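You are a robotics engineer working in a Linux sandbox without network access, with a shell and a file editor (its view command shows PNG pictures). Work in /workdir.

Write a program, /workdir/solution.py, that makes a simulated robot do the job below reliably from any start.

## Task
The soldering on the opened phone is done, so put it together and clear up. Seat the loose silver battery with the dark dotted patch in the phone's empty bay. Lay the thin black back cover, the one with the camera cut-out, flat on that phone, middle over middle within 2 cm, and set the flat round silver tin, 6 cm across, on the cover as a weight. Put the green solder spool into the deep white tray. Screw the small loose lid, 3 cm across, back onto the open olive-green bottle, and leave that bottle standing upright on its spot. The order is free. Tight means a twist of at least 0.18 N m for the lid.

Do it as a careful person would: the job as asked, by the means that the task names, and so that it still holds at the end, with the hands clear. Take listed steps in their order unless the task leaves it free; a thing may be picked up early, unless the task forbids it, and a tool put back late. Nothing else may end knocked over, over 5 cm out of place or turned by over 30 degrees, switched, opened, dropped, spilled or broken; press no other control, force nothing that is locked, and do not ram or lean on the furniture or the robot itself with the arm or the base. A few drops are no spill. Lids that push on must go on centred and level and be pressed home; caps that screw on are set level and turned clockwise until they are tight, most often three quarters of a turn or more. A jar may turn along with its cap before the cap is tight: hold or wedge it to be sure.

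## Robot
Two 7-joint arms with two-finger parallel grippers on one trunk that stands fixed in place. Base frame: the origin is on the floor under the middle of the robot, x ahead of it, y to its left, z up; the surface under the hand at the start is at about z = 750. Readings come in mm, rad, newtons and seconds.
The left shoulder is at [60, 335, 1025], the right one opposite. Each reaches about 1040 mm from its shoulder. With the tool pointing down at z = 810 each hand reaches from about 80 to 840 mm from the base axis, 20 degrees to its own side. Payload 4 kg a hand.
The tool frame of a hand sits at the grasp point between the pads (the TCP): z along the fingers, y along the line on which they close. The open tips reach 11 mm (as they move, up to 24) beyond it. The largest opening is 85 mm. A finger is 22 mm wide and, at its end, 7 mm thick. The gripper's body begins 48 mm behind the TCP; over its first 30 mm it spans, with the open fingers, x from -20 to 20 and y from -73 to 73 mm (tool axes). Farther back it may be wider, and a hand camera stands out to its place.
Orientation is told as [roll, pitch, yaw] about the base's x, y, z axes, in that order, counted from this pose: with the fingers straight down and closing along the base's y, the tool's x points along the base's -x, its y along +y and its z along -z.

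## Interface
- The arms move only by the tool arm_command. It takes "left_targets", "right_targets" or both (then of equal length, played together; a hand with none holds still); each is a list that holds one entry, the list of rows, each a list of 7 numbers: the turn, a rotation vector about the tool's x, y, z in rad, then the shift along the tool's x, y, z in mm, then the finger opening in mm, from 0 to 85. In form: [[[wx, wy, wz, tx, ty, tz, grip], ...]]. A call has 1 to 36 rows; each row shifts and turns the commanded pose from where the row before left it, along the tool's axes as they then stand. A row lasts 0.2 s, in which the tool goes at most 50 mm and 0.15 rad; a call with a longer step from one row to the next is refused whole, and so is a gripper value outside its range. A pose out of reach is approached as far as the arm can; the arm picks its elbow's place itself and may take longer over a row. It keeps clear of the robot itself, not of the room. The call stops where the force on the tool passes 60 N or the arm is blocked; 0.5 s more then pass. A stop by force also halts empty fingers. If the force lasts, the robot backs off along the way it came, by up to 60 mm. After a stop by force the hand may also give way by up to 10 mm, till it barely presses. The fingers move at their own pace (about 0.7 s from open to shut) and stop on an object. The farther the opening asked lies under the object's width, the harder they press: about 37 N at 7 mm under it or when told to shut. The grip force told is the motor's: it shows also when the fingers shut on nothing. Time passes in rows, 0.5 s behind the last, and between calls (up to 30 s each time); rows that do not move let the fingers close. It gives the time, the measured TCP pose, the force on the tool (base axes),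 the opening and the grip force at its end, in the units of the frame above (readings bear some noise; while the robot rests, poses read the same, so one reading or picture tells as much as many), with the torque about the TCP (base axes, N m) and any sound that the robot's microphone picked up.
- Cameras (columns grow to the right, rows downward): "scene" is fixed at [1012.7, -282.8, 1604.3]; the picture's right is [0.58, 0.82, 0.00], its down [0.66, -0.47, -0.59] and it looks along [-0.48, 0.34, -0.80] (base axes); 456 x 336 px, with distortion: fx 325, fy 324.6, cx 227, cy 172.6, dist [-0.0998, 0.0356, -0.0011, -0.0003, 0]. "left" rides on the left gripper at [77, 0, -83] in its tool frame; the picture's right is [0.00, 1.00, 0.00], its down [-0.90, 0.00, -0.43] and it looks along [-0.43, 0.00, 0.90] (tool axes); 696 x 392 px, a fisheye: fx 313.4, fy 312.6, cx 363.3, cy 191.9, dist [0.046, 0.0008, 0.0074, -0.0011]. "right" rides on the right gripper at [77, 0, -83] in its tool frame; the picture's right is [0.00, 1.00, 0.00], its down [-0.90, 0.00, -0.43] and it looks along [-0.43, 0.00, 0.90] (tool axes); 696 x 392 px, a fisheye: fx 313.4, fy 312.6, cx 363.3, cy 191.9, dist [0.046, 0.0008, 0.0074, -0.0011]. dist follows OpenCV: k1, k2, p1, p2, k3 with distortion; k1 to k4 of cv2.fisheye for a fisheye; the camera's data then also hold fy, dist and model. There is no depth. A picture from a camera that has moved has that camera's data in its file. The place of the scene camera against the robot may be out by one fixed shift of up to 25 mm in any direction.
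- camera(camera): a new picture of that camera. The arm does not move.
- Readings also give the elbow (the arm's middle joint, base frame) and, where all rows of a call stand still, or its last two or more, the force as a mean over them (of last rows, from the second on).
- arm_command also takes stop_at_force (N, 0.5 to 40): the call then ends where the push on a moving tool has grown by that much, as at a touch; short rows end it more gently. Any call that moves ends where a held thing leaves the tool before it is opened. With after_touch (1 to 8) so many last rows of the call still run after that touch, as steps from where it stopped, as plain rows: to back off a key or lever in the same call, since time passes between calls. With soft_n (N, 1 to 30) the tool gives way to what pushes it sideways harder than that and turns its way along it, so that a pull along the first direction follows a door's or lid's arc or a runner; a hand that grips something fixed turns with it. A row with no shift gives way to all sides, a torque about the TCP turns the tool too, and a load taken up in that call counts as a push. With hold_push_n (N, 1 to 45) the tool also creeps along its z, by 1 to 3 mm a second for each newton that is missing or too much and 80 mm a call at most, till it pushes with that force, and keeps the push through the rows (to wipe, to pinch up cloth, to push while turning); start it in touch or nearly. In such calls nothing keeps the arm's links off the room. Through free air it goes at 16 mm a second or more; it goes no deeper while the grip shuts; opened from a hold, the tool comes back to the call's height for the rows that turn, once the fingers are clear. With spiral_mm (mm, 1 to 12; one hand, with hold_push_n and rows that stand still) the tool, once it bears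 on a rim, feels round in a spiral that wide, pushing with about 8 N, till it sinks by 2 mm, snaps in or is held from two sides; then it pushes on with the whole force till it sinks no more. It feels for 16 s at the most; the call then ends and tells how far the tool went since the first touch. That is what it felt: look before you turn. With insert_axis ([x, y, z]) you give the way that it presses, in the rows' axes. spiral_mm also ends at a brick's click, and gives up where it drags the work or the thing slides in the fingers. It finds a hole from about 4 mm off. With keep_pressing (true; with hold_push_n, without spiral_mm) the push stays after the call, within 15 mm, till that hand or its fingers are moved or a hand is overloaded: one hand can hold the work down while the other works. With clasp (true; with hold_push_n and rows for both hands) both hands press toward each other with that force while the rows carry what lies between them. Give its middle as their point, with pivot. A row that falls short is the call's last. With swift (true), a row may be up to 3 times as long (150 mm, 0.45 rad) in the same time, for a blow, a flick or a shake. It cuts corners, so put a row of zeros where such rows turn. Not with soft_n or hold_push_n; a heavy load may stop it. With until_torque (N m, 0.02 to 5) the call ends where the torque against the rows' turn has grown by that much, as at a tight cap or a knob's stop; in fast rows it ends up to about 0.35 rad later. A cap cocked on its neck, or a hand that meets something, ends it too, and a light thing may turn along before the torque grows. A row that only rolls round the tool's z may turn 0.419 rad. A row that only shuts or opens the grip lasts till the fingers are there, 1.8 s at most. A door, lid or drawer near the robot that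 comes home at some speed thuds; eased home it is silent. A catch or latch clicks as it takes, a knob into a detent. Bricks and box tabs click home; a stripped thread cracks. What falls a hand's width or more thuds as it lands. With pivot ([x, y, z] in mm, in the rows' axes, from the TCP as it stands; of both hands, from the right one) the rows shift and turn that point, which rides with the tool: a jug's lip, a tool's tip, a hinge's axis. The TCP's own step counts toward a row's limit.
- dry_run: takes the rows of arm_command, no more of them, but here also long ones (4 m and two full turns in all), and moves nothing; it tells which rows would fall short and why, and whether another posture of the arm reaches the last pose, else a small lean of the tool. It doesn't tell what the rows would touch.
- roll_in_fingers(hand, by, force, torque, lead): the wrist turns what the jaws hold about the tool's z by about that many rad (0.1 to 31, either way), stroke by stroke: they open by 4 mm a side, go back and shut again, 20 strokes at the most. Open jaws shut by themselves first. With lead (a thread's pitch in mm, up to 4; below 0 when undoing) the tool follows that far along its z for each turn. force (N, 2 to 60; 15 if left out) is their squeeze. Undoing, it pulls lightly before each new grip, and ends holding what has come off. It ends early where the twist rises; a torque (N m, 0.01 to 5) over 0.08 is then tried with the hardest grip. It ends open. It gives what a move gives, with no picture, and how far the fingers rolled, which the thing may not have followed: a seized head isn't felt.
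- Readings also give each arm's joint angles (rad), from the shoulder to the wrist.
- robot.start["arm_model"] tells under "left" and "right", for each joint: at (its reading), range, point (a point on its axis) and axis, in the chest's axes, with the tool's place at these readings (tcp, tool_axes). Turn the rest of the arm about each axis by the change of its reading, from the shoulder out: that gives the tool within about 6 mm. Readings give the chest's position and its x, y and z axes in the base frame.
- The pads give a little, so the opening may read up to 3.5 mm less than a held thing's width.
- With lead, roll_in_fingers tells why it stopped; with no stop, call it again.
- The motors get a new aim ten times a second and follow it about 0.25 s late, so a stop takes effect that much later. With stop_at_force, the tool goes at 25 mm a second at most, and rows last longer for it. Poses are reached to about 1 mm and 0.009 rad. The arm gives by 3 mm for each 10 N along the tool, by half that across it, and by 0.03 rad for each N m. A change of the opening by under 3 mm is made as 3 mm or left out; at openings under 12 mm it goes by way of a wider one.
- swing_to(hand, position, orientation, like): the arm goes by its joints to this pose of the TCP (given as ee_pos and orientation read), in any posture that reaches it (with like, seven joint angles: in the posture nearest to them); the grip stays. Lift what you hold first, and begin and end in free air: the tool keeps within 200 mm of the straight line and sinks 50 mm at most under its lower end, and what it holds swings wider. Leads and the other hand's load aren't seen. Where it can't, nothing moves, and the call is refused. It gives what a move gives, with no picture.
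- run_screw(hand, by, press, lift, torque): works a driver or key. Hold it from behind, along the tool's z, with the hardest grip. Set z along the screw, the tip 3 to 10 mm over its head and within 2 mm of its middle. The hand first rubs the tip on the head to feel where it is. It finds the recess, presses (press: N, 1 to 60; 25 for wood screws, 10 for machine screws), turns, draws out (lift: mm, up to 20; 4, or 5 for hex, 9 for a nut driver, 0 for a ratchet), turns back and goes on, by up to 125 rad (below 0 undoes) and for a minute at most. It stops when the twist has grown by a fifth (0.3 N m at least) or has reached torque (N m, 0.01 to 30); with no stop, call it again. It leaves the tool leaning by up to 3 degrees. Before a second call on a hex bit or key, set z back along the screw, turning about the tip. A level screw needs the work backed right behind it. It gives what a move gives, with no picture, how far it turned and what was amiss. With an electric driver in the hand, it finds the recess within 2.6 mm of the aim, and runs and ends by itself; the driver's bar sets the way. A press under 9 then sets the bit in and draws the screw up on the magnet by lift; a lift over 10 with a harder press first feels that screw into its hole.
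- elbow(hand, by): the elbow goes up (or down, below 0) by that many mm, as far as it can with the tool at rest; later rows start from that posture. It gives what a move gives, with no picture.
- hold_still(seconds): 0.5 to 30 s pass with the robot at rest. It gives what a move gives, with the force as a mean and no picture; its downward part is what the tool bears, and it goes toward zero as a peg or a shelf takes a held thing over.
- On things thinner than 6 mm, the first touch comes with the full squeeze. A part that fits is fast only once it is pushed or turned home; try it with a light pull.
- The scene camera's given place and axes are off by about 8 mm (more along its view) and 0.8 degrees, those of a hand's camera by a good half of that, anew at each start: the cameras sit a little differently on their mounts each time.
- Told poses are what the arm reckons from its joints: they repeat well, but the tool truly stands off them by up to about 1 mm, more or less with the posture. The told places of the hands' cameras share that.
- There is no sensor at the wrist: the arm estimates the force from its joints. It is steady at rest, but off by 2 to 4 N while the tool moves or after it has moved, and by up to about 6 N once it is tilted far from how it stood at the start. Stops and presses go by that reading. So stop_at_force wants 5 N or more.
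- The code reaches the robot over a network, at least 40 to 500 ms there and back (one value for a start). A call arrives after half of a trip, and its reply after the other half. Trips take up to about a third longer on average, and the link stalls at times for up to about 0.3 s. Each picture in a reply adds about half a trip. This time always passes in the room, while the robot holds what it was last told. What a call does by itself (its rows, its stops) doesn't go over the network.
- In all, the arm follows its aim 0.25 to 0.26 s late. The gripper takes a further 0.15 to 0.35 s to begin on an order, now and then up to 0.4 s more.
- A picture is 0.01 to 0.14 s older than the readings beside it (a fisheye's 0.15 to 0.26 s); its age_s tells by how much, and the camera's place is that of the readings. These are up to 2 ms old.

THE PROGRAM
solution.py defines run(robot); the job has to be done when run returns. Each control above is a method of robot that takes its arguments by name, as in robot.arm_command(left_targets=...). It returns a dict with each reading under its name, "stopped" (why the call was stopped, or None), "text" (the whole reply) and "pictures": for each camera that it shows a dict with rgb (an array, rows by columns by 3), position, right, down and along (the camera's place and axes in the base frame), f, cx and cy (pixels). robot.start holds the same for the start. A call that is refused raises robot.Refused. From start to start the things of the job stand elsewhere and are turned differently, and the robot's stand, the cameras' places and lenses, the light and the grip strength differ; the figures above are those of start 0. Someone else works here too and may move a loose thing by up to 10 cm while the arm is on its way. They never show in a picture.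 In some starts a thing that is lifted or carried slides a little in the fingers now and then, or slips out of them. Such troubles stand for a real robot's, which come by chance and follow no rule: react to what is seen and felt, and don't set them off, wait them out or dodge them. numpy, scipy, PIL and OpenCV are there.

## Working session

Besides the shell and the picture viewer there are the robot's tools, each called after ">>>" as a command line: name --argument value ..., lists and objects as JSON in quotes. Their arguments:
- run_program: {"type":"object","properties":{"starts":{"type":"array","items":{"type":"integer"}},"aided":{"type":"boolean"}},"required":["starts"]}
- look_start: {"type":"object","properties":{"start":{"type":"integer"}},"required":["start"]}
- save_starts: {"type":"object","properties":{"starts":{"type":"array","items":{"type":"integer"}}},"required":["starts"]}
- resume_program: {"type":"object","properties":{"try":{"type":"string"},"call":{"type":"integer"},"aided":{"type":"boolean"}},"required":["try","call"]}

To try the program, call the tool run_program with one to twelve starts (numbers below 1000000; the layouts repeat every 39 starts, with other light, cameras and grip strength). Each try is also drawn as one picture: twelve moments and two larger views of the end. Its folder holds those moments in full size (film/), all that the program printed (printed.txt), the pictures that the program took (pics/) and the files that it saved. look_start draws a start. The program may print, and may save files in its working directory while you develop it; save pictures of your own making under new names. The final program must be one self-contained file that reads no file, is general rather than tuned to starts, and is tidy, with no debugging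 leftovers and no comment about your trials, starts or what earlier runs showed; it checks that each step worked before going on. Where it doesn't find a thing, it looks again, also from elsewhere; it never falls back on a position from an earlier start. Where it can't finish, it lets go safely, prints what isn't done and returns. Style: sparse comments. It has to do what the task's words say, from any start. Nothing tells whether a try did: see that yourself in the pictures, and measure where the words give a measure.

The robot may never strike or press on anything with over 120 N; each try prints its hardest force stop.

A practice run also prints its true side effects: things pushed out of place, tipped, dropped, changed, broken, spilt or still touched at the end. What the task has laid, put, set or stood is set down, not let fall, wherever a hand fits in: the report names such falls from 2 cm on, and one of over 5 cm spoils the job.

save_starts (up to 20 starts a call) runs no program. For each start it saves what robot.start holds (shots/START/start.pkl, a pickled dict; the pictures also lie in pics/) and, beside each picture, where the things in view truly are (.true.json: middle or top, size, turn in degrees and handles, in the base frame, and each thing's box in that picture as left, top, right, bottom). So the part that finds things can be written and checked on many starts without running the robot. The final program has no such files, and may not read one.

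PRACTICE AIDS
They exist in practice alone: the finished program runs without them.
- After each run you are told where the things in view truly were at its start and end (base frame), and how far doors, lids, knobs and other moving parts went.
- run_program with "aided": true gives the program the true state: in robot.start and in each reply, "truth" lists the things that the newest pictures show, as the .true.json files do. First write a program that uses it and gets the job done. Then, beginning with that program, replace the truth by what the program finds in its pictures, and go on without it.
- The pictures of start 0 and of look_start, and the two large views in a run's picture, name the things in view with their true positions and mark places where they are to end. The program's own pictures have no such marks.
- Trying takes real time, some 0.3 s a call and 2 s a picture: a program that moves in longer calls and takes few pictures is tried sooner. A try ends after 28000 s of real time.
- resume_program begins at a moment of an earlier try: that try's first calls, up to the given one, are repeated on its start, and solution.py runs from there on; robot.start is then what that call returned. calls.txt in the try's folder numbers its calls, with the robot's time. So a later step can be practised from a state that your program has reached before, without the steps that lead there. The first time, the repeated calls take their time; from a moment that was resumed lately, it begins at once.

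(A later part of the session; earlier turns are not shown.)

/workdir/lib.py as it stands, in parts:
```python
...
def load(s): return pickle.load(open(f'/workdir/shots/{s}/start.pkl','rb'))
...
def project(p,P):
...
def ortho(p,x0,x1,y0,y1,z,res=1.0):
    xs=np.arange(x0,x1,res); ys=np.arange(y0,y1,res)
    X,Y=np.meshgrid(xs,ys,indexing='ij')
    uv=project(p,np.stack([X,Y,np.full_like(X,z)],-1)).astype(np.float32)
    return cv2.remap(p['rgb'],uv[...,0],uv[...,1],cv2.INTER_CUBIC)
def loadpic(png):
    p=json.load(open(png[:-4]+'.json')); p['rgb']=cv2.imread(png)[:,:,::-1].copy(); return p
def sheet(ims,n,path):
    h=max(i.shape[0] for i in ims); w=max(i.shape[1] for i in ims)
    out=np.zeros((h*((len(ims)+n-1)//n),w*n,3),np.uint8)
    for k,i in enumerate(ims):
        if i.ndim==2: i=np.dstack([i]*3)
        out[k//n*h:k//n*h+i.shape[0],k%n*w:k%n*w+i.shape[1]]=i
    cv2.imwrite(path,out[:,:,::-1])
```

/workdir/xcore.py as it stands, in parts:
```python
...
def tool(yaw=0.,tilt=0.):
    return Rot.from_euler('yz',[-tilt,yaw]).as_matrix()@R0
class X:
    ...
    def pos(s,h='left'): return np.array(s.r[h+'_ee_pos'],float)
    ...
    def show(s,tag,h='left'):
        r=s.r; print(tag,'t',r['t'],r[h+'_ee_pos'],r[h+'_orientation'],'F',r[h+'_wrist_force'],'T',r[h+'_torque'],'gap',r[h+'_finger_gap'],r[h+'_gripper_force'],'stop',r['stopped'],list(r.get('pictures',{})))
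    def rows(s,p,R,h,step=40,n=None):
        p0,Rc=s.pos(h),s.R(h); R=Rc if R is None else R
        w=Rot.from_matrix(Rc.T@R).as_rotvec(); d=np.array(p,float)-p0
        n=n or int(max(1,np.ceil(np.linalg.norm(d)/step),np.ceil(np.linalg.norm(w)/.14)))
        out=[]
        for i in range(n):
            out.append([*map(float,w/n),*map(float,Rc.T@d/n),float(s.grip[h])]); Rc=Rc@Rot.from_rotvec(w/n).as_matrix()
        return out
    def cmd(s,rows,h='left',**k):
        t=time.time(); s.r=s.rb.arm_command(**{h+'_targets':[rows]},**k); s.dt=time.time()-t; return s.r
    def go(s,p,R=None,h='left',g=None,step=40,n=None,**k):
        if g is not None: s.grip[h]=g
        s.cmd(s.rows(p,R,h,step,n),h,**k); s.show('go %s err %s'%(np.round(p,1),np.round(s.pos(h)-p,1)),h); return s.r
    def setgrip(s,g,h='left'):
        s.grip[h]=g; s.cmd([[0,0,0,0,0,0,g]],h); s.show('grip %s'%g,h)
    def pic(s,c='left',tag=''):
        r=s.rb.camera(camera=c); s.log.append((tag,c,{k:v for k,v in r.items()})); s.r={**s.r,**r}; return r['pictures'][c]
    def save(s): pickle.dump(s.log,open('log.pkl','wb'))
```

```bash
cd /workdir; ls runs/003_start0 runs/003_start0/*/ | head -80; cut -c1-260 runs/003_start0/printed.txt | head -100; head -20 runs/003_start0/calls.txt | cut -c1-200
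```

```text
runs/003_start0:
calls.txt
film
film.png
log.pkl
pics
printed.txt
solution.py

runs/003_start0/film/:
00_0s.png
01_5s.png
02_15s.png
03_21s.png
04_29s.png
05_37s.png
06_44s.png
07_60s.png
08_68s.png
09_75s.png
10_90s.png
11_94s.png

runs/003_start0/pics/:
000_left.json
000_left.png
000_right.json
000_right.png
000_scene.json
000_scene.png
003_scene.json
003_scene.png
005_left.json
005_left.png
008_left.json
008_left.png
010_left.json
010_left.png
013_left.json
013_left.png
016_left.json
016_left.png
018_left.json
018_left.png
020_left.json
020_left.png
023_left.json
023_left.png
025_left.json
025_left.png
028_left.json
028_left.png
029_scene.json
029_scene.png
035_left.json
035_left.png
041_left.json
041_left.png
047_left.json
047_left.png
053_left.json
053_left.png
059_left.json
059_left.png
065_left.json
065_left.png
071_left.json
071_left.png
['Refused', 'start']
go [ 448.9  -99.1 1199.8] err [ 0.1 -0.3  0.4] t 1.5 [449.0, -99.4, 1200.2] [-0.003, -0.001, 0.0] F [-2.1, 0.5, -1.4] T [0.02, -0.46, -0.28] gap 0.0 29.1 stop None []
t: 1.5
left_ee_pos: [417.7, 192.2, 1078.4]
left_orientation: [0.0, 0.0, 0.0]
left_wrist_force: [0.1, 0.4, 0.8]
left_torque: [0.0, 0.07, -0.03]
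left_finger_gap: 85.2
left_gripper_force: 0.0
left_joint angles: [-0.059, 0.213, -0.532, 1.545, 0.11, 1.414, 2.662]
left_elbow: [145.1, 341.0, 1437.1]
right_ee_pos: [449.0, -99.4, 1200.2]
right_orientation: [-0.003, -0.001, 0.0]
right_wrist_force: [-2.1, 0.5, -1.4]
right_torque: [0.02, -0.46, -0.28]
right_finger_gap: 0.0
right_gripper_force: 29.1
right_joint angles: [0.354, 0.391, -0.342, 0.894, 0.14, 1.876, 2.51]
right_elbow: [210.0, -281.0, 1415.1]
right joints allow a turn about the tool's z of: [5.934, -0.524]
chest position: [0.2, -0.1, 1024.8]
chest axes: [[1.0, 0.0, -0.0001], [0.0, 1.0, 0.0], [0.0001, 0.0, 1.0]] 1.8109214305877686
go [ 230 -250 1250] err [ 0.7  0.5 -0.6] t 4.5 [230.7, -249.5, 1249.4] [-0.005, 0.0, -0.002] F [-1.6, 0.4, -1.5] T [-0.19, -0.16, -0.23] gap 0.0 29.1 stop None []
taken
go [564 221 830] err [ 0.4  0.3 -0.7] t 8.3 [564.4, 221.3, 829.3] [0.002, -0.002, 1.573] F [2.7, 2.5, 1.1] T [-0.45, 0.42, 0.15] gap 85.2 0.0 stop None []
pic 2.3553154468536377 5.828645706176758
after t 8.3 [564.4, 221.3, 829.3] [0.002, -0.002, 1.573] F [2.7, 2.5, 1.1] T [-0.45, 0.42, 0.15] gap 85.2 0.0 stop None ['left']
go [564 221 790] err [ 0.7 -0.4  1.4] t 9.9 [564.7, 220.6, 791.4] [0.0, 0.0, 1.573] F [2.4, 3.2, 1.8] T [-0.54, 0.29, 0.23] gap 85.2 0.0 stop None []
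pic 2.090205430984497 1.8878986835479736
after t 9.9 [564.7, 220.6, 791.4] [0.0, 0.0, 1.573] F [2.4, 3.2, 1.8] T [-0.54, 0.29, 0.23] gap 85.2 0.0 stop None ['left']
go [374 -45 830] err [-2.2  0.6 -0.5] t 13.1 [371.8, -44.4, 829.5] [-0.004, -0.003, 1.567] F [4.1, 1.8, 0.2] T [-0.13, 0.53, -0.04] gap 85.2 0.0 stop None []
pic 1.839813470840454 4.2855987548828125
after t 13.1 [371.8, -44.4, 829.5] [-0.004, -0.003, 1.567] F [4.1, 1.8, 0.2] T [-0.13, 0.53, -0.04] gap 85.2 0.0 stop None ['left']
go [374 -55 780] err [0.4 0.2 0. ] t 15.4 [374.4, -54.8, 780.0] [0.002, 0.003, 1.573] F [2.2, 3.6, 1.2] T [-0.57, 0.28, 0.01] gap 85.2 0.0 stop None []
pic 1.8523802757263184 2.348843812942505
after t 15.4 [374.4, -54.8, 780.0] [0.002, 0.003, 1.573] F [2.2, 3.6, 1.2] T [-0.57, 0.28, 0.01] gap 85.2 0.0 stop None ['left']
go [374 -55 780] err [ 0.1 -0.1 -0.3] t 21.4 [374.1, -55.1, 779.7] [0.002, -0.004, -1.569] F [1.4, 2.4, 0.6] T [-0.32, 0.26, 0.06] gap 85.2 0.1 stop None []
pic 2.2344608306884766 8.304056167602539
after t 21.4 [374.1, -55.1, 779.7] [0.002, -0.004, -1.569] F [1.4, 2.4, 0.6] T [-0.32, 0.26, 0.06] gap 85.2 0.1 stop None ['left']
go [500  53 830] err [0.2 0.2 1.1] t 23.7 [500.2, 53.2, 831.1] [-0.005, -0.002, -1.576] F [1.7, 1.4, 0.5] T [-0.26, 0.28, 0.07] gap 85.2 0.0 stop None []
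pic 1.5122332572937012 3.170180082321167
after t 23.7 [500.2, 53.2, 831.1] [-0.005, -0.002, -1.576] F [1.7, 1.4, 0.5] T [-0.26, 0.28, 0.07] gap 85.2 0.0 stop None ['left']
go [500  53 790] err [ 0.3 -0.5  0.2] t 25.6 [500.3, 52.5, 790.2] [0.006, 0.004, -1.482] F [1.5, 2.5, 0.8] T [-0.31, 0.15, 0.12] gap 85.2 0.1 stop None []
pic 1.658437967300415 2.2254202365875244
after t 25.6 [500.3, 52.5, 790.2] [0.006, 0.004, -1.482] F [1.5, 2.5, 0.8] T [-0.31, 0.15, 0.12] gap 85.2 0.1 stop None ['left']
go [360 100 800] err [ 0.7  0.2 -0.5] t 29.2 [360.7, 100.2, 799.5] [0.0, -0.002, 0.001] F [2.6, 1.2, 1.8] T [-0.09, 0.3, -0.07] gap 85.2 0.0 stop None []
pic 2.037515163421631 4.773003578186035
after t 29.2 [360.7, 100.2, 799.5] [0.0, -0.002, 0.001] F [2.6, 1.2, 1.8] T [-0.09, 0.3, -0.07] gap 85.2 0.0 stop None ['left']
go [480 192 820] err [-0.7 -0.4 -0.5] t 32.1 [479.3, 191.6, 819.5] [0.002, 0.002, -0.002] F [2.1, 2.4, -1.2] T [-0.54, 0.16, 0.08] gap 85.2 0.1 stop None []
pic 1.555100679397583 2.1102349758148193
after t 32.1 [479.3, 191.6, 819.5] [0.002, 0.002, -0.002] F [2.1, 2.4, -1.2] T [-0.54, 0.16, 0.08] gap 85.2 0.1 stop None ['left']
go [700   0 880] err [-56.6  45.6 -16.3] t 35.8 [643.4, 45.6, 863.7] [0.0, 0.002, -0.013] F [0.7, 1.2, -0.4] T [-0.31, 0.03, -0.09] gap 85.2 0.0 stop None []
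pic 2.0027120113372803 3.1129648685455322
after t 35.8 [643.4, 45.6, 863.7] [0.0, 0.002, -0.013] F [0.7, 1.2, -0.4] T [-0.31, 0.03, -0.09] gap 85.2 0.0 stop None ['left']
go [680 120 850] err [0.  0.6 1. ] t 38.5 [680.0, 120.6, 851.0] [0.0, 0.005, 0.002] F [3.7, 0.9, 0.5] T [-0.23, 0.54, 0.02] gap 85.2 0.1 stop None []
go [680 120 785] err [ 1.1  0.4 -0.7] t 40.5 [681.1, 120.4, 784.3] [0.003, -0.007, 0.004] F [1.0, 2.0, 0.3] T [-0.29, 0.22, 0.19] gap 85.2 0.1 stop None []
go [680 120 745] err [-0.2  0.4 15.9] t 44.4 [679.8, 120.4, 760.9] [-0.004, 0.0, 0.002] F [2.2, 1.2, 2.2] T [-0.2, 0.49, 0.06] gap 85.2 0.2 stop stopped in row 15 (left hand): the force on the tool changed by as much as was asked; the commanded pose now lies o
still t 45.7 [679.9, 120.5, 761.0] [-0.004, -0.002, 0.002] F [2.6, 1.4, 1.8] T [-0.22, 0.5, 0.05] gap 85.2 0.3 stop None []
go [679.9 120.5 776. ] err [-0.5  0.2 -0.4] t 47.3 [679.4, 120.7, 775.6] [-0.005, -0.002, 0.002] F [3.1, 2.3, -0.4] T [-0.29, 0.34, 0.08] gap 85.2 0.1 stop None []
go [680 120 785] err [ 0.3  0.4 -0.2] t 48.9 [680.3, 120.4, 784.8] [0.002, 0.005, -0.005] F [-0.5, 1.2, 1.3] T [-0.25, -0.11, -0.16] gap 75.1 0.0 stop None []
go [680 120 745] err [-0.1 -0.1 19.4] t 52.6 [679.9, 119.9, 764.4] [0.0, 0.003, -0.004] F [1.4, 3.4, 2.1] T [-0.56, 0.28, 0.19] gap 75.1 0.0 stop stopped in row 14 (left hand): the force on the tool changed by as much as was asked; the commanded pose now lies 
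still t 53.9 [680.0, 120.0, 764.5] [0.0, 0.003, -0.004] F [1.8, 3.1, 1.6] T [-0.56, 0.28, 0.18] gap 75.1 0.5 stop None []
go [680.  120.  779.5] err [ 0.5  0.2 -0.8] t 55.5 [680.5, 120.2, 778.7] [0.0, 0.003, -0.004] F [2.2, 3.2, 0.5] T [-0.48, 0.27, 0.09] gap 75.1 0.0 stop None []
go [680 120 785] err [-0.7 -0.1  0.1] t 57.1 [679.3, 119.9, 785.1] [0.004, -0.002, 0.003] F [1.8, 2.9, -0.5] T [-0.42, 0.26, 0.0] gap 65.2 0.1 stop None []
go [680 120 745] err [ 0.  -0.3 22.7] t 60.5 [680.0, 119.7, 767.7] [0.0, -0.002, 0.001] F [0.7, 3.4, 0.0] T [-0.4, 0.23, 0.07] gap 65.2 0.1 stop stopped in row 13 (left hand): the force on the tool changed by as much as was asked; the commanded pose now lies o
still t 61.8 [680.0, 119.7, 767.7] [0.0, -0.002, 0.001] F [0.9, 3.5, 0.2] T [-0.41, 0.22, 0.07] gap 65.2 0.0 stop None []
go [680.  119.7 782.7] err [-0.7  0.  -0.4] t 63.4 [679.3, 119.7, 782.3] [0.0, -0.002, 0.001] F [1.0, 2.5, -0.5] T [-0.37, 0.08, -0.24] gap 65.2 0.1 stop None []
go [680 120 785] err [ 0.6 -0.2  0.3] t 65.0 [680.6, 119.8, 785.3] [0.0, -0.002, 0.001] F [-0.1, 2.5, -0.1] T [-0.51, 0.0, -0.15] gap 50.4 0.0 stop None []
go [680 120 745] err [ 0.4  0.  25.8] t 68.0 [680.4, 120.0, 770.8] [0.0, -0.002, 0.001] F [2.0, 3.1, 0.9] T [-0.32, 0.21, 0.02] gap 50.4 0.0 stop stopped in row 11 (left hand): the force on the tool changed by as much as was asked; the commanded pose now lies 
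still t 69.4 [680.6, 120.0, 770.8] [0.0, -0.002, 0.001] F [2.2, 2.7, 0.5] T [-0.3, 0.2, 0.02] gap 50.4 0.7 stop None []
go [680.6 120.  785.8] err [-0.4  0.3  0.3] t 71.0 [680.2, 120.3, 786.1] [0.0, -0.003, 0.001] F [1.6, 4.1, -0.4] T [-0.56, 0.34, 0.01] gap 50.4 0.1 stop None []
go [680 120 785] err [ 0.  -0.1 -0.4] t 72.5 [680.0, 119.9, 784.6] [0.002, 0.009, 0.002] F [1.3, 2.2, 1.8] T [-0.42, 0.48, 0.08] gap 32.4 0.1 stop None []
go [680 120 745] err [-0.3 -0.9 28.5] t 75.2 [679.7, 119.1, 773.5] [-0.002, 0.003, -0.003] F [1.7, 0.8, 1.3] T [-0.1, 0.26, 0.1] gap 32.4 0.1 stop stopped in row 9 (left hand): the force on the tool changed by as much as was asked; the commanded pose now lies 
still t 76.6 [679.9, 119.2, 773.5] [-0.002, 0.003, -0.003] F [1.8, 0.7, 1.0] T [-0.1, 0.25, 0.09] gap 32.4 0.0 stop None []
go [679.9 119.2 788.5] err [-0.1  0.2 -0.2] t 78.2 [679.8, 119.4, 788.3] [-0.002, 0.003, -0.003] F [1.0, 0.3, 0.6] T [-0.17, 0.19, 0.03] gap 32.4 0.0 stop None []
go [680 120 785] err [0.6 0.5 0.1] t 79.8 [680.6, 120.5, 785.1] [-0.002, 0.003, -0.003] F [1.2, 2.2, 1.2] T [-0.38, 0.08, 0.01] gap 15.1 0.0 stop None []
go [680 120 745] err [ 0.2  0.3 29.3] t 82.4 [680.2, 120.3, 774.3] [-0.002, 0.003, -0.003] F [1.3, 0.5, 2.5] T [0.02, 0.33, 0.08] gap 15.1 0.1 stop stopped in row 9 (left hand): the force on the tool changed by as much as was asked; the commanded pose now lies
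still t 83.8 [680.3, 120.3, 774.3] [-0.002, 0.003, -0.003] F [1.4, 0.6, 2.2] T [0.01, 0.31, 0.06] gap 15.1 0.1 stop None []
go [680.3 120.3 789.3] err [-0.3 -0.6 -0.6] t 85.4 [680.0, 119.7, 788.7] [0.005, -0.002, 0.004] F [0.9, 2.7, 0.1] T [-0.36, 0.21, 0.05] gap 15.1 0.1 stop None []
go [680 120 785] err [0.2 0.4 0.7] t 87.0 [680.2, 120.4, 785.7] [-0.005, 0.004, -0.005] F [1.3, 2.7, 0.5] T [-0.4, 0.29, 0.14] gap 0.0 27.3 stop None []
go [680 120 745] err [ 0.6  0.6 29.1] t 89.7 [680.6, 120.6, 774.1] [-0.005, 0.004, -0.005] F [2.5, 2.2, 1.5] T [-0.25, 0.25, 0.07] gap 0.0 27.4 stop stopped in row 9 (left hand): the force on the tool changed by as much as was asked; the commanded pose now lie
still t 91.0 [680.7, 120.6, 774.1] [-0.005, 0.004, -0.005] F [2.6, 2.1, 1.1] T [-0.25, 0.25, 0.08] gap 0.0 27.5 stop None []
go [680.7 120.6 789.1] err [-0.9  0.1 -0.2] t 92.6 [679.8, 120.7, 788.9] [0.0, -0.002, -0.004] F [1.8, 2.6, 0.7] T [-0.33, 0.25, -0.06] gap 0.0 27.2 stop None []
go [680 120 850] err [0.6 0.1 0.2] t 94.0 [680.6, 120.1, 850.2] [-0.007, -0.002, 0.004] F [1.0, 1.3, 0.7] T [-0.04, 0.27, 0.05] gap 0.0 27.9 stop None []
1 1.5 s arm_command
2 4.5 s arm_command
3 4.9 s camera
4 8.3 s arm_command
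5 8.7 s camera
6 9.9 s arm_command
7 10.2 s camera
8 13.1 s arm_command
9 13.4 s camera
10 15.4 s arm_command
11 15.7 s camera
12 21.4 s arm_command
13 21.7 s camera
14 23.7 s arm_command
15 24.1 s camera
16 25.6 s arm_command
17 26.0 s camera
18 29.2 s arm_command
19 29.6 s camera
20 32.1 s arm_command
```

View /workdir/runs/003_start0/film.png

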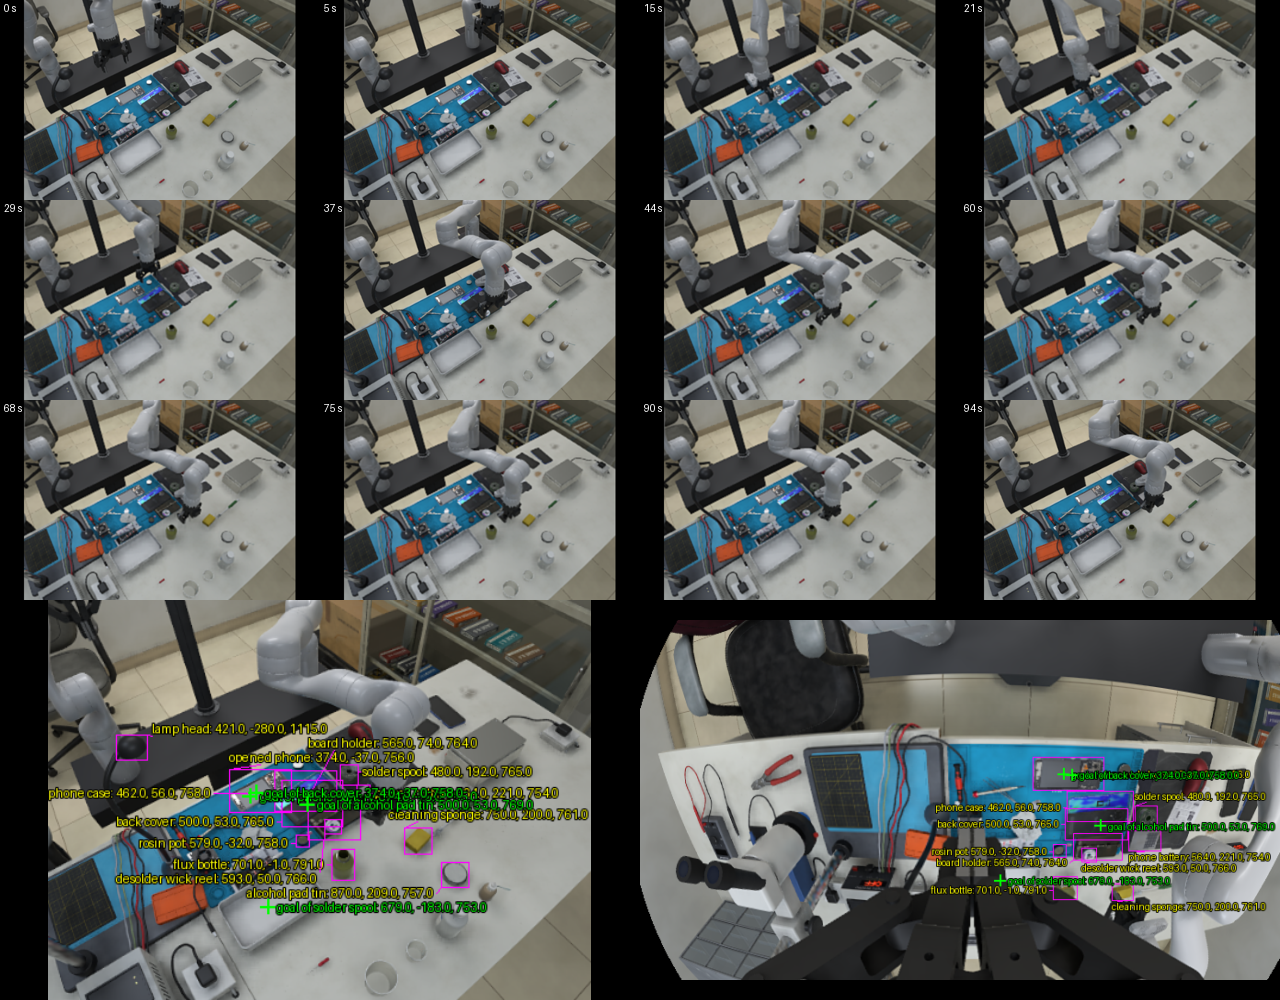

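```bash
cd /workdir; python3 -c "
from lib import *
import glob
fs=sorted(glob.glob('runs/003_start0/pics/0*_left.png'))[1:13]
sheet([loadpic(f)['rgb'] for f in fs],3,'v/a.png')
L=pickle.load(open('runs/003_start0/log.pkl','rb'))
print([ (k,v) for k,v in L[1][2].items() if k not in('pictures','truth')]); print(L[1][2]['truth'])
"
```

```text
[('stopped', None), ('text', 'taken'), ('taken', '')]
[{'name': 'phone battery', 'centre': [564.0, 221.0, 754.0], 'size': [89.0, 65.0, 4.0], 'yaw': -90.0, 'tilt': 0, 'foot_top_z': [752.0, 756.0]}, {'name': 'phone battery bay', 'top': [374.0, -55.0, 755.0], 'size': [90.0, 67.0], 'yaw': -90.0}, {'name': 'back cover', 'centre': [500.0, 53.0, 765.0], 'size': [161.0, 74.0, 4.0], 'yaw': -85.0, 'tilt': 0, 'foot_top_z': [763.0, 767.0]}, {'name': 'opened phone', 'centre': [374.0, -37.0, 756.0], 'size': [161.0, 74.0, 7.0], 'yaw': -90.0, 'tilt': 0, 'foot_top_z': [752.0, 760.0]}, {'name': 'alcohol pad tin', 'centre': [870.0, 209.0, 757.0], 'size': [60.0, 60.0, 15.0], 'yaw': -20.0, 'tilt': 0, 'foot_top_z': [750.0, 765.0]}, {'name': 'solder spool', 'centre': [480.0, 192.0, 765.0], 'size': [50.0, 50.0, 26.0], 'yaw': -114.0, 'tilt': 0, 'foot_top_z': [752.0, 778.0]}, {'name': 'white tray', 'top': [679.0, -183.0, 753.0], 'size': [200.0, 112.0], 'yaw': -90.0}, {'name': 'flux bottle', 'centre': [701.0, -1.0, 791.0], 'size': [52.0, 52.0, 83.0], 'yaw': -90.0, 'tilt': 0, 'foot_top_z': [750.0, 833.0]}, {'name': 'mouse pad', 'centre': [456.0, 265.0, 751.0], 'size': [227.0, 305.0, 2.0], 'yaw': -90.0, 'tilt': 0, 'foot_top_z': [750.0, 752.0]}, {'name': 'board holder', 'centre': [565.0, 74.0, 764.0], 'size': [126.0, 86.0, 17.0], 'yaw': -90.0, 'tilt': 0, 'foot_top_z': [756.0, 773.0]}, {'name': 'job sheet', 'centre': [464.0, 340.0, 752.0], 'corners': [[543.0, 377.0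, 752.0], [405.0, 405.0, 750.0], [385.0, 302.0, 752.0], [522.0, 274.0, 752.0]], 'top_z': 753.0, 'own_corners': [[405.0, 405.0, 750.0], [385.0, 302.0, 752.0], [522.0, 274.0, 752.0], [543.0, 377.0, 752.0]], 'lies_open': 1.0}, {'name': 'desolder wick reel', 'centre': [593.0, 50.0, 766.0], 'size': [41.0, 41.0, 7.0], 'yaw': -80.0, 'tilt': 0, 'foot_top_z': [762.0, 769.0]}, {'name': 'secondary mouse button', 'centre': [405.0, 309.0, 771.0], 'moves': 'turns', 'axis': [0.0, 1.0, 0.0], 'pivot': [384.0, 326.0, 787.0], 'now': -0.0, 'shut_open': [0.0, 2.0]}, {'name': 'connector bracket', 'centre': [387.0, 192.0, 753.0], 'size': [12.0, 4.0, 2.0], 'yaw': 25.0, 'tilt': 0, 'foot_top_z': [752.0, 754.0]}, {'name': 'connector bracket', 'centre': [383.0, 204.0, 753.0], 'size': [12.0, 4.0, 2.0], 'yaw': -140.0, 'tilt': 0, 'foot_top_z': [752.0, 754.0]}, {'name': 'holder jaw', 'centre': [565.0, 33.0, 767.0], 'moves': 'slides', 'axis': [0.0, 1.0, 0.0], 'now': -0.0, 'shut_open': [0.0, 35.0]}]
```

View /workdir/v/a.png

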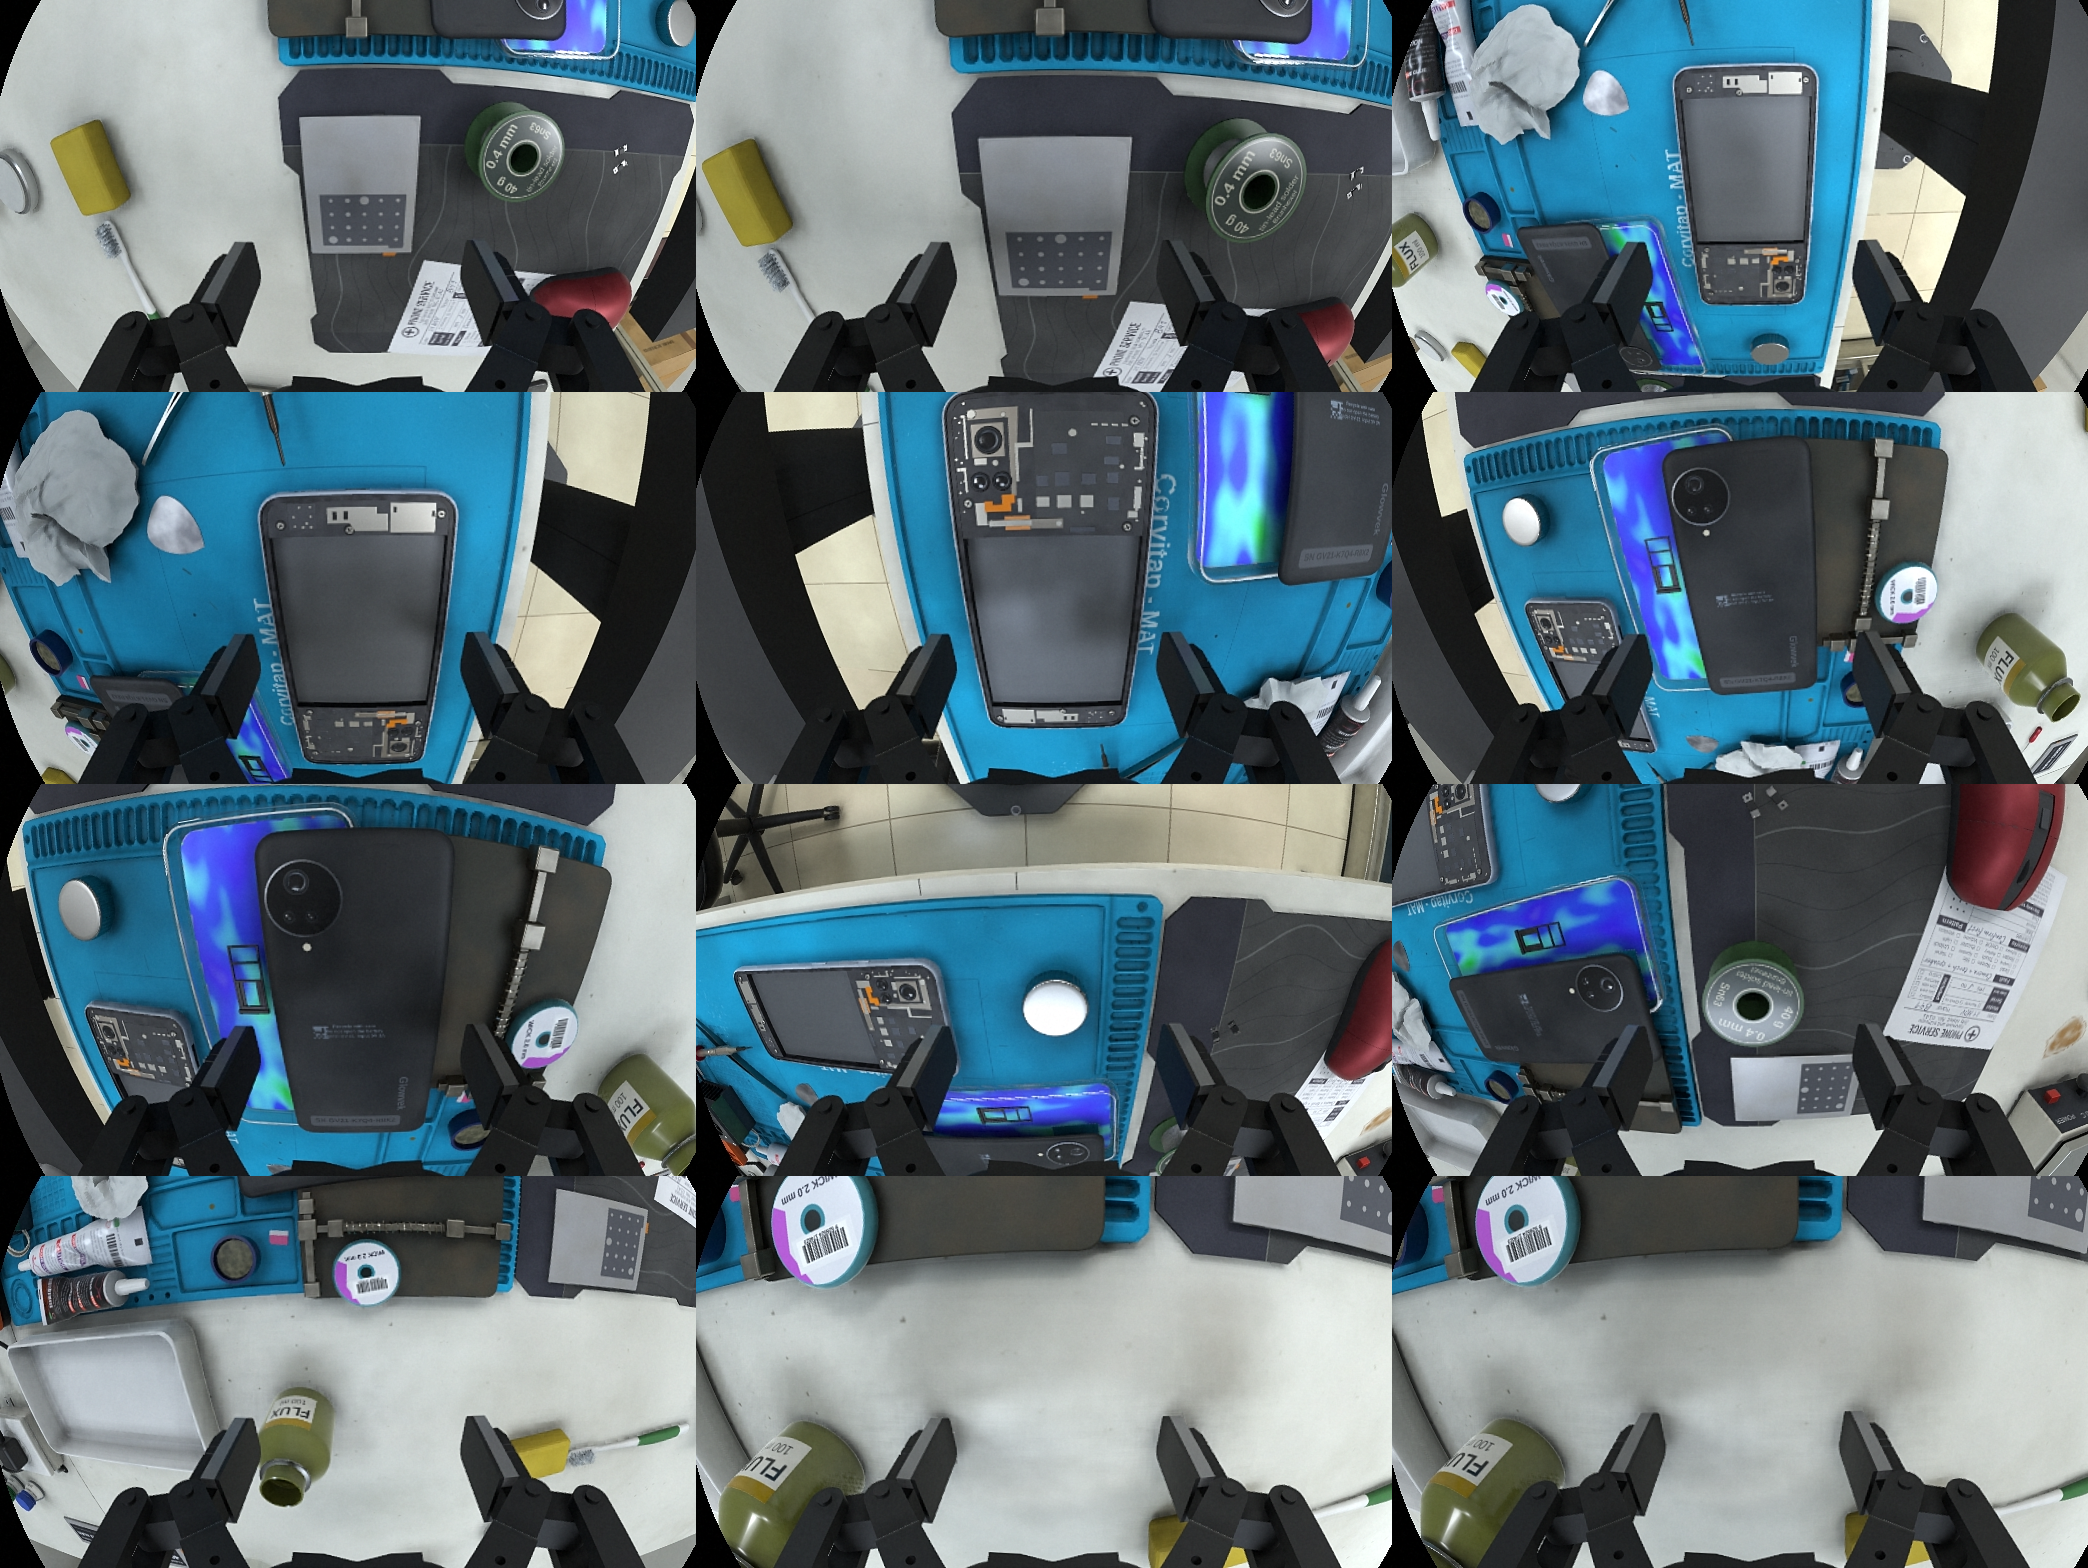

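```bash
cd /workdir; cat > cal1.py <<'E'
from lib import *
import glob,itertools,sys
from scipy.spatial.transform import Rotation as Rot
from scipy.optimize import least_squares
def rays(p,uv):
    x=(uv[:,0]-p['cx'])/p['f']; y=(uv[:,1]-p['cy'])/p['fy']; td=np.hypot(x,y)+1e-9; th=td.copy(); k=p['dist']
    for _ in range(8):
        t2=th*th; th=td/(1+t2*(k[0]+t2*(k[1]+t2*(k[2]+t2*k[3]))))
    return np.stack([np.sin(th)*x/td,np.sin(th)*y/td,np.cos(th)],1)
def axes(p): return np.array([p['right'],p['down'],p['along']],float).T
def fix(p,q):
    A=axes(p); B=A@Rot.from_rotvec(q[:3]).as_matrix(); o=dict(p)
    o['position']=np.array(p['position'])+A@q[3:6]; o['right'],o['down'],o['along']=B.T; return o
if __name__=='__main__':
  fs=sorted(glob.glob('runs/003_start0/pics/0*_left.png'))[:11]
  P=[loadpic(f) for f in fs]
  sift=cv2.SIFT_create(1500,contrastThreshold=0.02)
  F=[]
  res=0.6
  for p in P:
    x0,x1,y0,y1=300,680,-250,420
    im=ortho(p,x0,x1,y0,y1,756,res); g=cv2.cvtColor(im,cv2.COLOR_RGB2GRAY)
    m=np.zeros((392,696),np.uint8); m[6:235,60:640]=255; m[235:365,275:450]=255
    mask=ortho({**p,'rgb':m},x0,x1,y0,y1,756,res)
    kp,de=sift.detectAndCompute(g,(mask>250).astype(np.uint8))
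    pt=np.array([k.pt for k in kp])-0.25; W=np.c_[x0+pt[:,1]*res,y0+pt[:,0]*res,np.full(len(pt),756)]
    F.append((W,de,rays(p,project(p,W))))
  M=[]
  for i,j in itertools.combinations(range(len(P)),2):
    mm=cv2.BFMatcher().knnMatch(F[i][1],F[j][1],k=2)
    ok=[(a.queryIdx,a.trainIdx) for a,b in mm if a.distance<0.75*b.distance and np.linalg.norm(F[i][0][a.queryIdx]-F[j][0][a.trainIdx])<30]
    if len(ok)>10: ok=np.array(ok); M.append((i,j,F[i][2][ok[:,0]],F[j][2][ok[:,1]]))
  print([(i,j,len(a)) for i,j,a,b in M])
  def resid(q,full=False):
    Q=[fix(p,np.r_[q[:3]/1000,q[3:6]]) for p in P]; out=[]; pts=[]
    if len(q)>6: Q=[fix(p,np.r_[e[:3]/1000,e[3:]]) for p,e in zip(Q,q[6:].reshape(-1,6))]
    for i,j,a,b in M:
        a=a@axes(Q[i]).T; b=b@axes(Q[j]).T; t=Q[j]['position']-Q[i]['position']
        n=np.cross(a,b); e=n@t/np.sqrt((np.cross(t,a)**2).sum(1)+(np.cross(t,b)**2).sum(1))*313
        out.append(e)
        s=(np.cross(t,b)*n).sum(1)/(n*n).sum(1); pts.append(Q[i]['position']+a*s[:,None])
    if full: return out,pts
    return np.r_[np.concatenate(out)/0.3,q[:3]/8,q[3:6]/4,(q[6:].reshape(-1,6)/[1,1,1,.3,.3,.3]).ravel()*3]
  r=least_squares(resid,np.zeros(6),loss='soft_l1'); r=least_squares(resid,r.x,loss='cauchy')
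  print(r.x); o,pts=resid(r.x,True); print([round(float(np.median(abs(e))),2) for e in o])
  z=np.concatenate(pts)[:,2]; h=np.histogram(z,np.arange(745,785,1)); print(list(zip(h[1],h[0])))
  print(axes(P[0])@r.x[3:6])
  r2=least_squares(resid,np.r_[r.x,np.zeros(6*len(P))],loss='cauchy'); np.set_printoptions(precision=2,suppress=True)
  print(r2.x[:6]); print(r2.x[6:].reshape(-1,6)); o,pts=resid(r2.x,True); print([round(float(np.median(abs(e))),2) for e in o])
  np.save('q0.npy',r.x)
E
time python3 cal1.py
```

```text
[(0, 1, 39), (0, 2, 26), (0, 3, 30), (0, 4, 28), (0, 5, 41), (0, 6, 42), (0, 8, 24), (0, 9, 68), (0, 10, 20), (1, 2, 148), (1, 6, 20), (1, 7, 16), (1, 9, 53), (1, 10, 39), (2, 6, 11), (2, 9, 36), (2, 10, 37), (3, 4, 123), (3, 5, 64), (3, 6, 12), (3, 8, 26), (3, 9, 16), (4, 5, 44), (4, 8, 19), (4, 9, 14), (5, 6, 11), (5, 8, 34), (5, 9, 14), (6, 7, 100), (6, 8, 37), (6, 9, 27), (6, 10, 32), (7, 8, 22), (7, 9, 15), (9, 10, 18)]
[ -4.5793984   -3.96203121   9.27093948   2.57272999  14.39782728
 -34.68873319]
[0.56, 0.14, 0.19, 0.24, 0.17, 0.25, 0.15, 0.23, 0.22, 0.65, 0.73, 0.95, 0.45, 0.59, 0.73, 0.79, 0.16, 0.34, 0.2, 0.12, 0.21, 0.19, 0.2, 0.15, 0.3, 0.24, 0.29, 0.22, 0.43, 0.59, 0.31, 0.52, 0.99, 1.07, 0.16]
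[(np.int64(745), np.int64(1)), (np.int64(746), np.int64(1)), (np.int64(747), np.int64(1)), (np.int64(748), np.int64(4)), (np.int64(749), np.int64(0)), (np.int64(750), np.int64(0)), (np.int64(751), np.int64(1)), (np.int64(752), np.int64(1)), (np.int64(753), np.int64(2)), (np.int64(754), np.int64(0)), (np.int64(755), np.int64(0)), (np.int64(756), np.int64(1)), (np.int64(757), np.int64(1)), (np.int64(758), np.int64(2)), (np.int64(759), np.int64(0)), (np.int64(760), np.int64(1)), (np.int64(761), np.int64(1)), (np.int64(762), np.int64(0)), (np.int64(763), np.int64(0)), (np.int64(764), np.int64(4)), (np.int64(765), np.int64(1)), (np.int64(766), np.int64(1)), (np.int64(767), np.int64(0)), (np.int64(768), np.int64(2)), (np.int64(769), np.int64(1)), (np.int64(770), np.int64(1)), (np.int64(771), np.int64(1)), (np.int64(772), np.int64(2)), (np.int64(773), np.int64(7)), (np.int64(774), np.int64(4)), (np.int64(775), np.int64(1)), (np.int64(776), np.int64(6)), (np.int64(777), np.int64(3)), (np.int64(778), np.int64(5)), (np.int64(779), np.int64(7)), (np.int64(780), np.int64(11)), (np.int64(781), np.int64(18)), (np.int64(782), np.int64(32)), (np.int64(783), np.int64(99))]
[-1.91314542  2.51552707 37.51419952]
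[-5.06 -3.3   9.09  2.36 -1.71 -1.31]
[[-0.03 -0.23  0.26 -0.02 -0.   -0.05]
 [-0.01  0.05 -0.08  0.52 -0.06  1.45]
 [-0.   -0.05  0.16 -0.03  0.07  0.37]
 [ 0.04  0.06  0.15  0.19 -0.01  0.02]
 [-0.04 -0.   -0.08 -0.03  0.25  0.6 ]
 [ 0.02  0.05 -0.17  0.01 -0.01  0.03]
 [ 0.13  0.26 -0.08  0.   -0.16 -0.05]
 [-0.12  0.13 -0.14  0.06  0.09  0.02]
 [-0.07  0.01 -0.04  0.35  0.04 -0.08]
 [ 0.1  -0.46 -0.01 -0.07 -0.11 -0.02]
 [-0.01 -1.1   0.84 -0.03 -0.01  0.03]]
[0.36, 0.18, 0.16, 0.25, 0.18, 0.14, 0.14, 0.17, 0.14, 0.25, 0.72, 0.72, 0.2, 0.21, 0.64, 0.41, 0.19, 0.2, 0.17, 0.1, 0.16, 0.12, 0.14, 0.13, 0.15, 0.2, 0.14, 0.1, 0.41, 0.6, 0.17, 0.3, 0.97, 0.59, 0.17]
real	0m8.840s
user	0m11.995s
sys	0m0.315s
```

```bash
cd /workdir; cat >> xcore.py <<'E'
    def still(s,t=0.5,tag='still',h='left'):
        s.r=s.rb.hold_still(seconds=t); s.show(tag,h)
    def tr(s,*names):
        for t in s.r.get('truth',[]):
            if t['name'] in names: print('   ',{k:v for k,v in t.items() if k in('name','centre','top','yaw','tilt','foot_top_z','now')})
E
cat > e2.py <<'E'
def run(robot):
    x=X(robot)
    p=x.pos('right')
    x.go(p+[0,0,130],h='right',g=20)
    x.go([230,-250,1250],h='right')
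    def dry(p,R):
        r=robot.dry_run(left_targets=[x.rows(p,R,'left',n=1)]); print('DRY',p,r['text'][:400].replace('\n',' | '))
    for p in ([672,24,872],[690,10,880],[700,0,880],[780,335,810],[790,335,810],[770,335,850]): dry(p,tool())
    dry([960,291,765],tool(0,.6)); dry([960,291,765],tool(0,.7)); dry([930,-50,800],tool(-.42,1.0))
    x.go([564,221,800],tool(-np.pi/2),g=73)
    x.still();x.still();x.still()
    for d in ([.3,0,0],[.3,0,0],[.3,0,0],[0,.5,0],[0,.5,0],[-.9,-1,0]):
        x.cmd([[0,0,0,*d,73]]+[[0,0,0,0,0,0,73]]); x.show('small %s'%d)
    for d in ([.004,0,0],[0,0,.004],[-.004,0,0],[0,0,-.004]):
        x.cmd([[*d,0,0,0,73]]+[[0,0,0,0,0,0,73]]); x.show('small rot %s'%d)
    x.pic('left','pre')
    x.go([564,221,760],tool(-np.pi/2),step=3,stop_at_force=6)
    print(x.r['text'])
    z=x.pos()[2]
    x.go([564,221,z+3.6],tool(-np.pi/2)); x.still()
    x.setgrip(56); x.still()
    x.go([564,221,810],tool(-np.pi/2),step=10); x.still()
    x.pic('left','held'); x.tr('phone battery')
    x.go([374,-55,800],tool(-np.pi/2)); x.still()
    x.go([374,-55,785],tool(-np.pi/2)); x.still()
    x.pic('left','over'); x.tr('phone battery','phone battery bay')
    x.go([374,-55,770],tool(-np.pi/2),step=1,stop_at_force=6); x.still()
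    x.pic('left','touch'); x.tr('phone battery','phone battery bay')
    x.setgrip(72); print(x.r['text'])
    x.go([374,-55,800],tool(-np.pi/2)); x.still()
    x.pic('left','released'); x.tr('phone battery','phone battery bay')
    x.go([374,-55,795],tool(-np.pi/2),g=20)
    x.go([374,-55,770],tool(-np.pi/2),step=2,stop_at_force=20); print(x.r['text']);x.still()
    x.go([374,-55,810],tool(-np.pi/2),g=85); x.still()
    x.pic('left','pressed'); x.tr('phone battery','phone battery bay')
    x.save()
E
cat xcore.py e2.py > solution.py
```

```text
(no output)
```

>>> run_program --starts '[0]' --aided true

```text
start 0: the program crashed; ended at 29 s after 27 calls; force stops 0; side effects: none; picture: runs/004_start0/film.png
truly, at the start (base frame, mm): phone battery middle [564.0, 221.0, 754.0], turned -90.0 degrees; phone battery bay top [374.0, -55.0, 755.0], turned -90.0 degrees; back cover middle [500.0, 53.0, 765.0], turned -85.0 degrees; opened phone middle [374.0, -37.0, 756.0], turned -90.0 degrees; alcohol pad tin middle [870.0, 209.0, 757.0], turned -20.0 degrees; solder spool middle [480.0, 192.0, 765.0], turned -114.0 degrees; white tray top [679.0, -183.0, 753.0], turned -90.0 degrees; flux bottle middle [701.0, -1.0, 791.0], turned -90.0 degrees; lamp head middle [421.0, -280.0, 1115.0], turned to -0.0 degrees (shut 0.0, open 50.0); crumpled tissue middle [504.0, -122.0, 763.0]; opening pick middle [451.0, -104.0, 753.0], turned -123.0 degrees; gooseneck lamp middle [461.0, -331.0, 947.0], turned -90.0 degrees; silicone repair mat middle [457.0, -77.0, 753.0], turned -90.0 degrees; tweezers middle [420.0, -178.0, 755.0], turned -130.0 degrees; tweezers leg middle [428.0, -175.0, 755.0], turned to -0.0 degrees (shut 0.0, open 4.0);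 precision screwdriver middle [409.0, -183.0, 762.0], turned 15.0 degrees
truly, at the end (base frame, mm): phone battery middle [564.0, 221.0, 754.0], turned -90.0 degrees; phone battery bay top [374.0, -55.0, 755.0], turned -90.0 degrees; back cover middle [500.0, 53.0, 765.0], turned -85.0 degrees; opened phone middle [374.0, -37.0, 756.0], turned -90.0 degrees; alcohol pad tin middle [870.0, 209.0, 757.0], turned -20.0 degrees; solder spool middle [480.0, 192.0, 765.0], turned -114.0 degrees; white tray top [679.0, -183.0, 753.0], turned -90.0 degrees; flux bottle middle [701.0, -1.0, 791.0], turned -90.0 degrees; mouse pad middle [456.0, 265.0, 751.0], turned -90.0 degrees; board holder middle [565.0, 74.0, 764.0], turned -90.0 degrees; job sheet middle [464.0, 340.0, 752.0], its own corners [[405.0, 405.0, 750.0], [385.0, 302.0, 752.0], [522.0, 274.0, 752.0], [543.0, 377.0, 752.0]], 100% lying open; secondary mouse button middle [405.0, 309.0, 771.0], turned to -0.0 degrees (shut 0.0, open 2.0); connector bracket middle [387.0, 192.0, 753.0], turned 25.0 degrees; connector bracket middle [383.0, 204.0, 753.0], turned -140.0 degrees; mouse wheel middle [404.0, 326.0, 777.0], turned to -0.0 degrees (shut 0.0, open 360.0); desolder wick reel middle [593.0, 50.0, 766.0], turned -80.0 degrees
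truly, parts that move: lamp head turns from 0 (shut) to 50 (open) degrees: -0 at the start, -0 to -0 on the way, -0 at the end; tweezers leg turns from 0 (shut) to 4 (open) degrees: -0 at the start, -0 to -0 on the way, -0 at the end; secondary mouse button turns from 0 (shut) to 2 (open) degrees: -0 at the start, -0 to -0 on the way, -0 at the end; mouse wheel turns from 0 (shut) to 360 (open) degrees: -0 at the start, -0 to -0 on the way, -0 at the end; primary mouse button turns from 0 (shut) to 2 (open) degrees: -0 at the start, -0 to -0 on the way, -0 at the end
-1.204] F [2.3, 3.2, 1.2] T [-0.47, 0.34, 0.18] gap 73.2 0.0 stop None []
small [0.3, 0, 0] t 16.2 [530.4, 214.7, 864.9] [0.0, 0.002, -1.204] F [2.2, 3.2, 1.2] T [-0.48, 0.33, 0.18] gap 73.2 0.1 stop None []
small [0.3, 0, 0] t 17.5 [530.4, 214.7, 864.9] [0.0, 0.002, -1.204] F [2.3, 3.3, 1.2] T [-0.48, 0.35, 0.17] gap 73.2 0.0 stop None []
small [0.3, 0, 0] t 18.7 [529.5, 215.0, 864.8] [0.0, 0.002, -1.204] F [1.2, 4.1, 0.8] T [-0.47, 0.29, 0.15] gap 73.2 0.1 stop None []
small [0, 0.5, 0] t 19.9 [530.1, 215.4, 864.2] [0.0, 0.002, -1.204] F [1.5, 1.5, 0.1] T [-0.17, 0.28, 0.09] gap 73.2 0.1 stop None []
small [0, 0.5, 0] t 21.2 [530.1, 215.4, 864.3] [0.0, 0.002, -1.204] F [1.6, 1.4, 0.0] T [-0.15, 0.3, 0.09] gap 73.2 0.1 stop None []
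small [-0.9, -1, 0] t 22.4 [530.3, 214.5, 865.1] [0.0, 0.003, -1.204] F [1.2, 2.3, 0.5] T [-0.3, 0.19, -0.03] gap 73.2 0.1 stop None []
small rot [0.004, 0, 0] t 23.7 [530.4, 214.3, 865.2] [0.0, 0.002, -1.204] F [2.0, 1.2, 0.5] T [-0.32, 0.32, 0.12] gap 73.2 0.2 stop None []
small rot [0, 0, 0.004] t 24.9 [529.1, 214.2, 865.0] [0.0, 0.002, -1.204] F [1.1, 1.7, 0.5] T [-0.08, 0.13, -0.05] gap 73.2 0.1 stop None []
small rot [-0.004, 0, 0] t 26.2 [529.7, 215.0, 865.1] [0.0, 0.002, -1.204] F [1.2, 2.8, 1.9] T [-0.38, 0.18, -0.06] gap 73.2 0.0 stop None []
small rot [0, 0, -0.004] t 27.4 [530.3, 214.6, 864.9] [0.0, 0.002, -1.204] F [2.6, 2.9, 0.5] T [-0.4, 0.56, -0.03] gap 73.2 0.2 stop None []
Traceback (most recent call last):
  File "solution.py", line 54, in run
    x.go([564,221,760],tool(-np.pi/2),step=3,stop_at_force=6)
    ~~~~^^^^^^^^^^^^^^^^^^^^^^^^^^^^^^^^^^^^^^^^^^^^^^^^^^^^^
  File "solution.py", line 27, in go
    s.cmd(s.rows(p,R,h,step,n),h,**k); s.show('go %s err %s'%(np.round(p,1),np.round(s.pos(h)-p,1)),h); return s.r
    ~~~~~^^^^^^^^^^^^^^^^^^^^^^^^^^^^
  File "solution.py", line 24, in cmd
    t=time.time(); s.r=s.rb.arm_command(**{h+'_targets':[rows]},**k); s.dt=time.time()-t; return s.r
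                       ~~~~~~~~~~~~~~~~^^^^^^^^^^^^^^^^^^^^^^^^^^^^^
Refused: the rows must be a list of 1 to 36 entries
```

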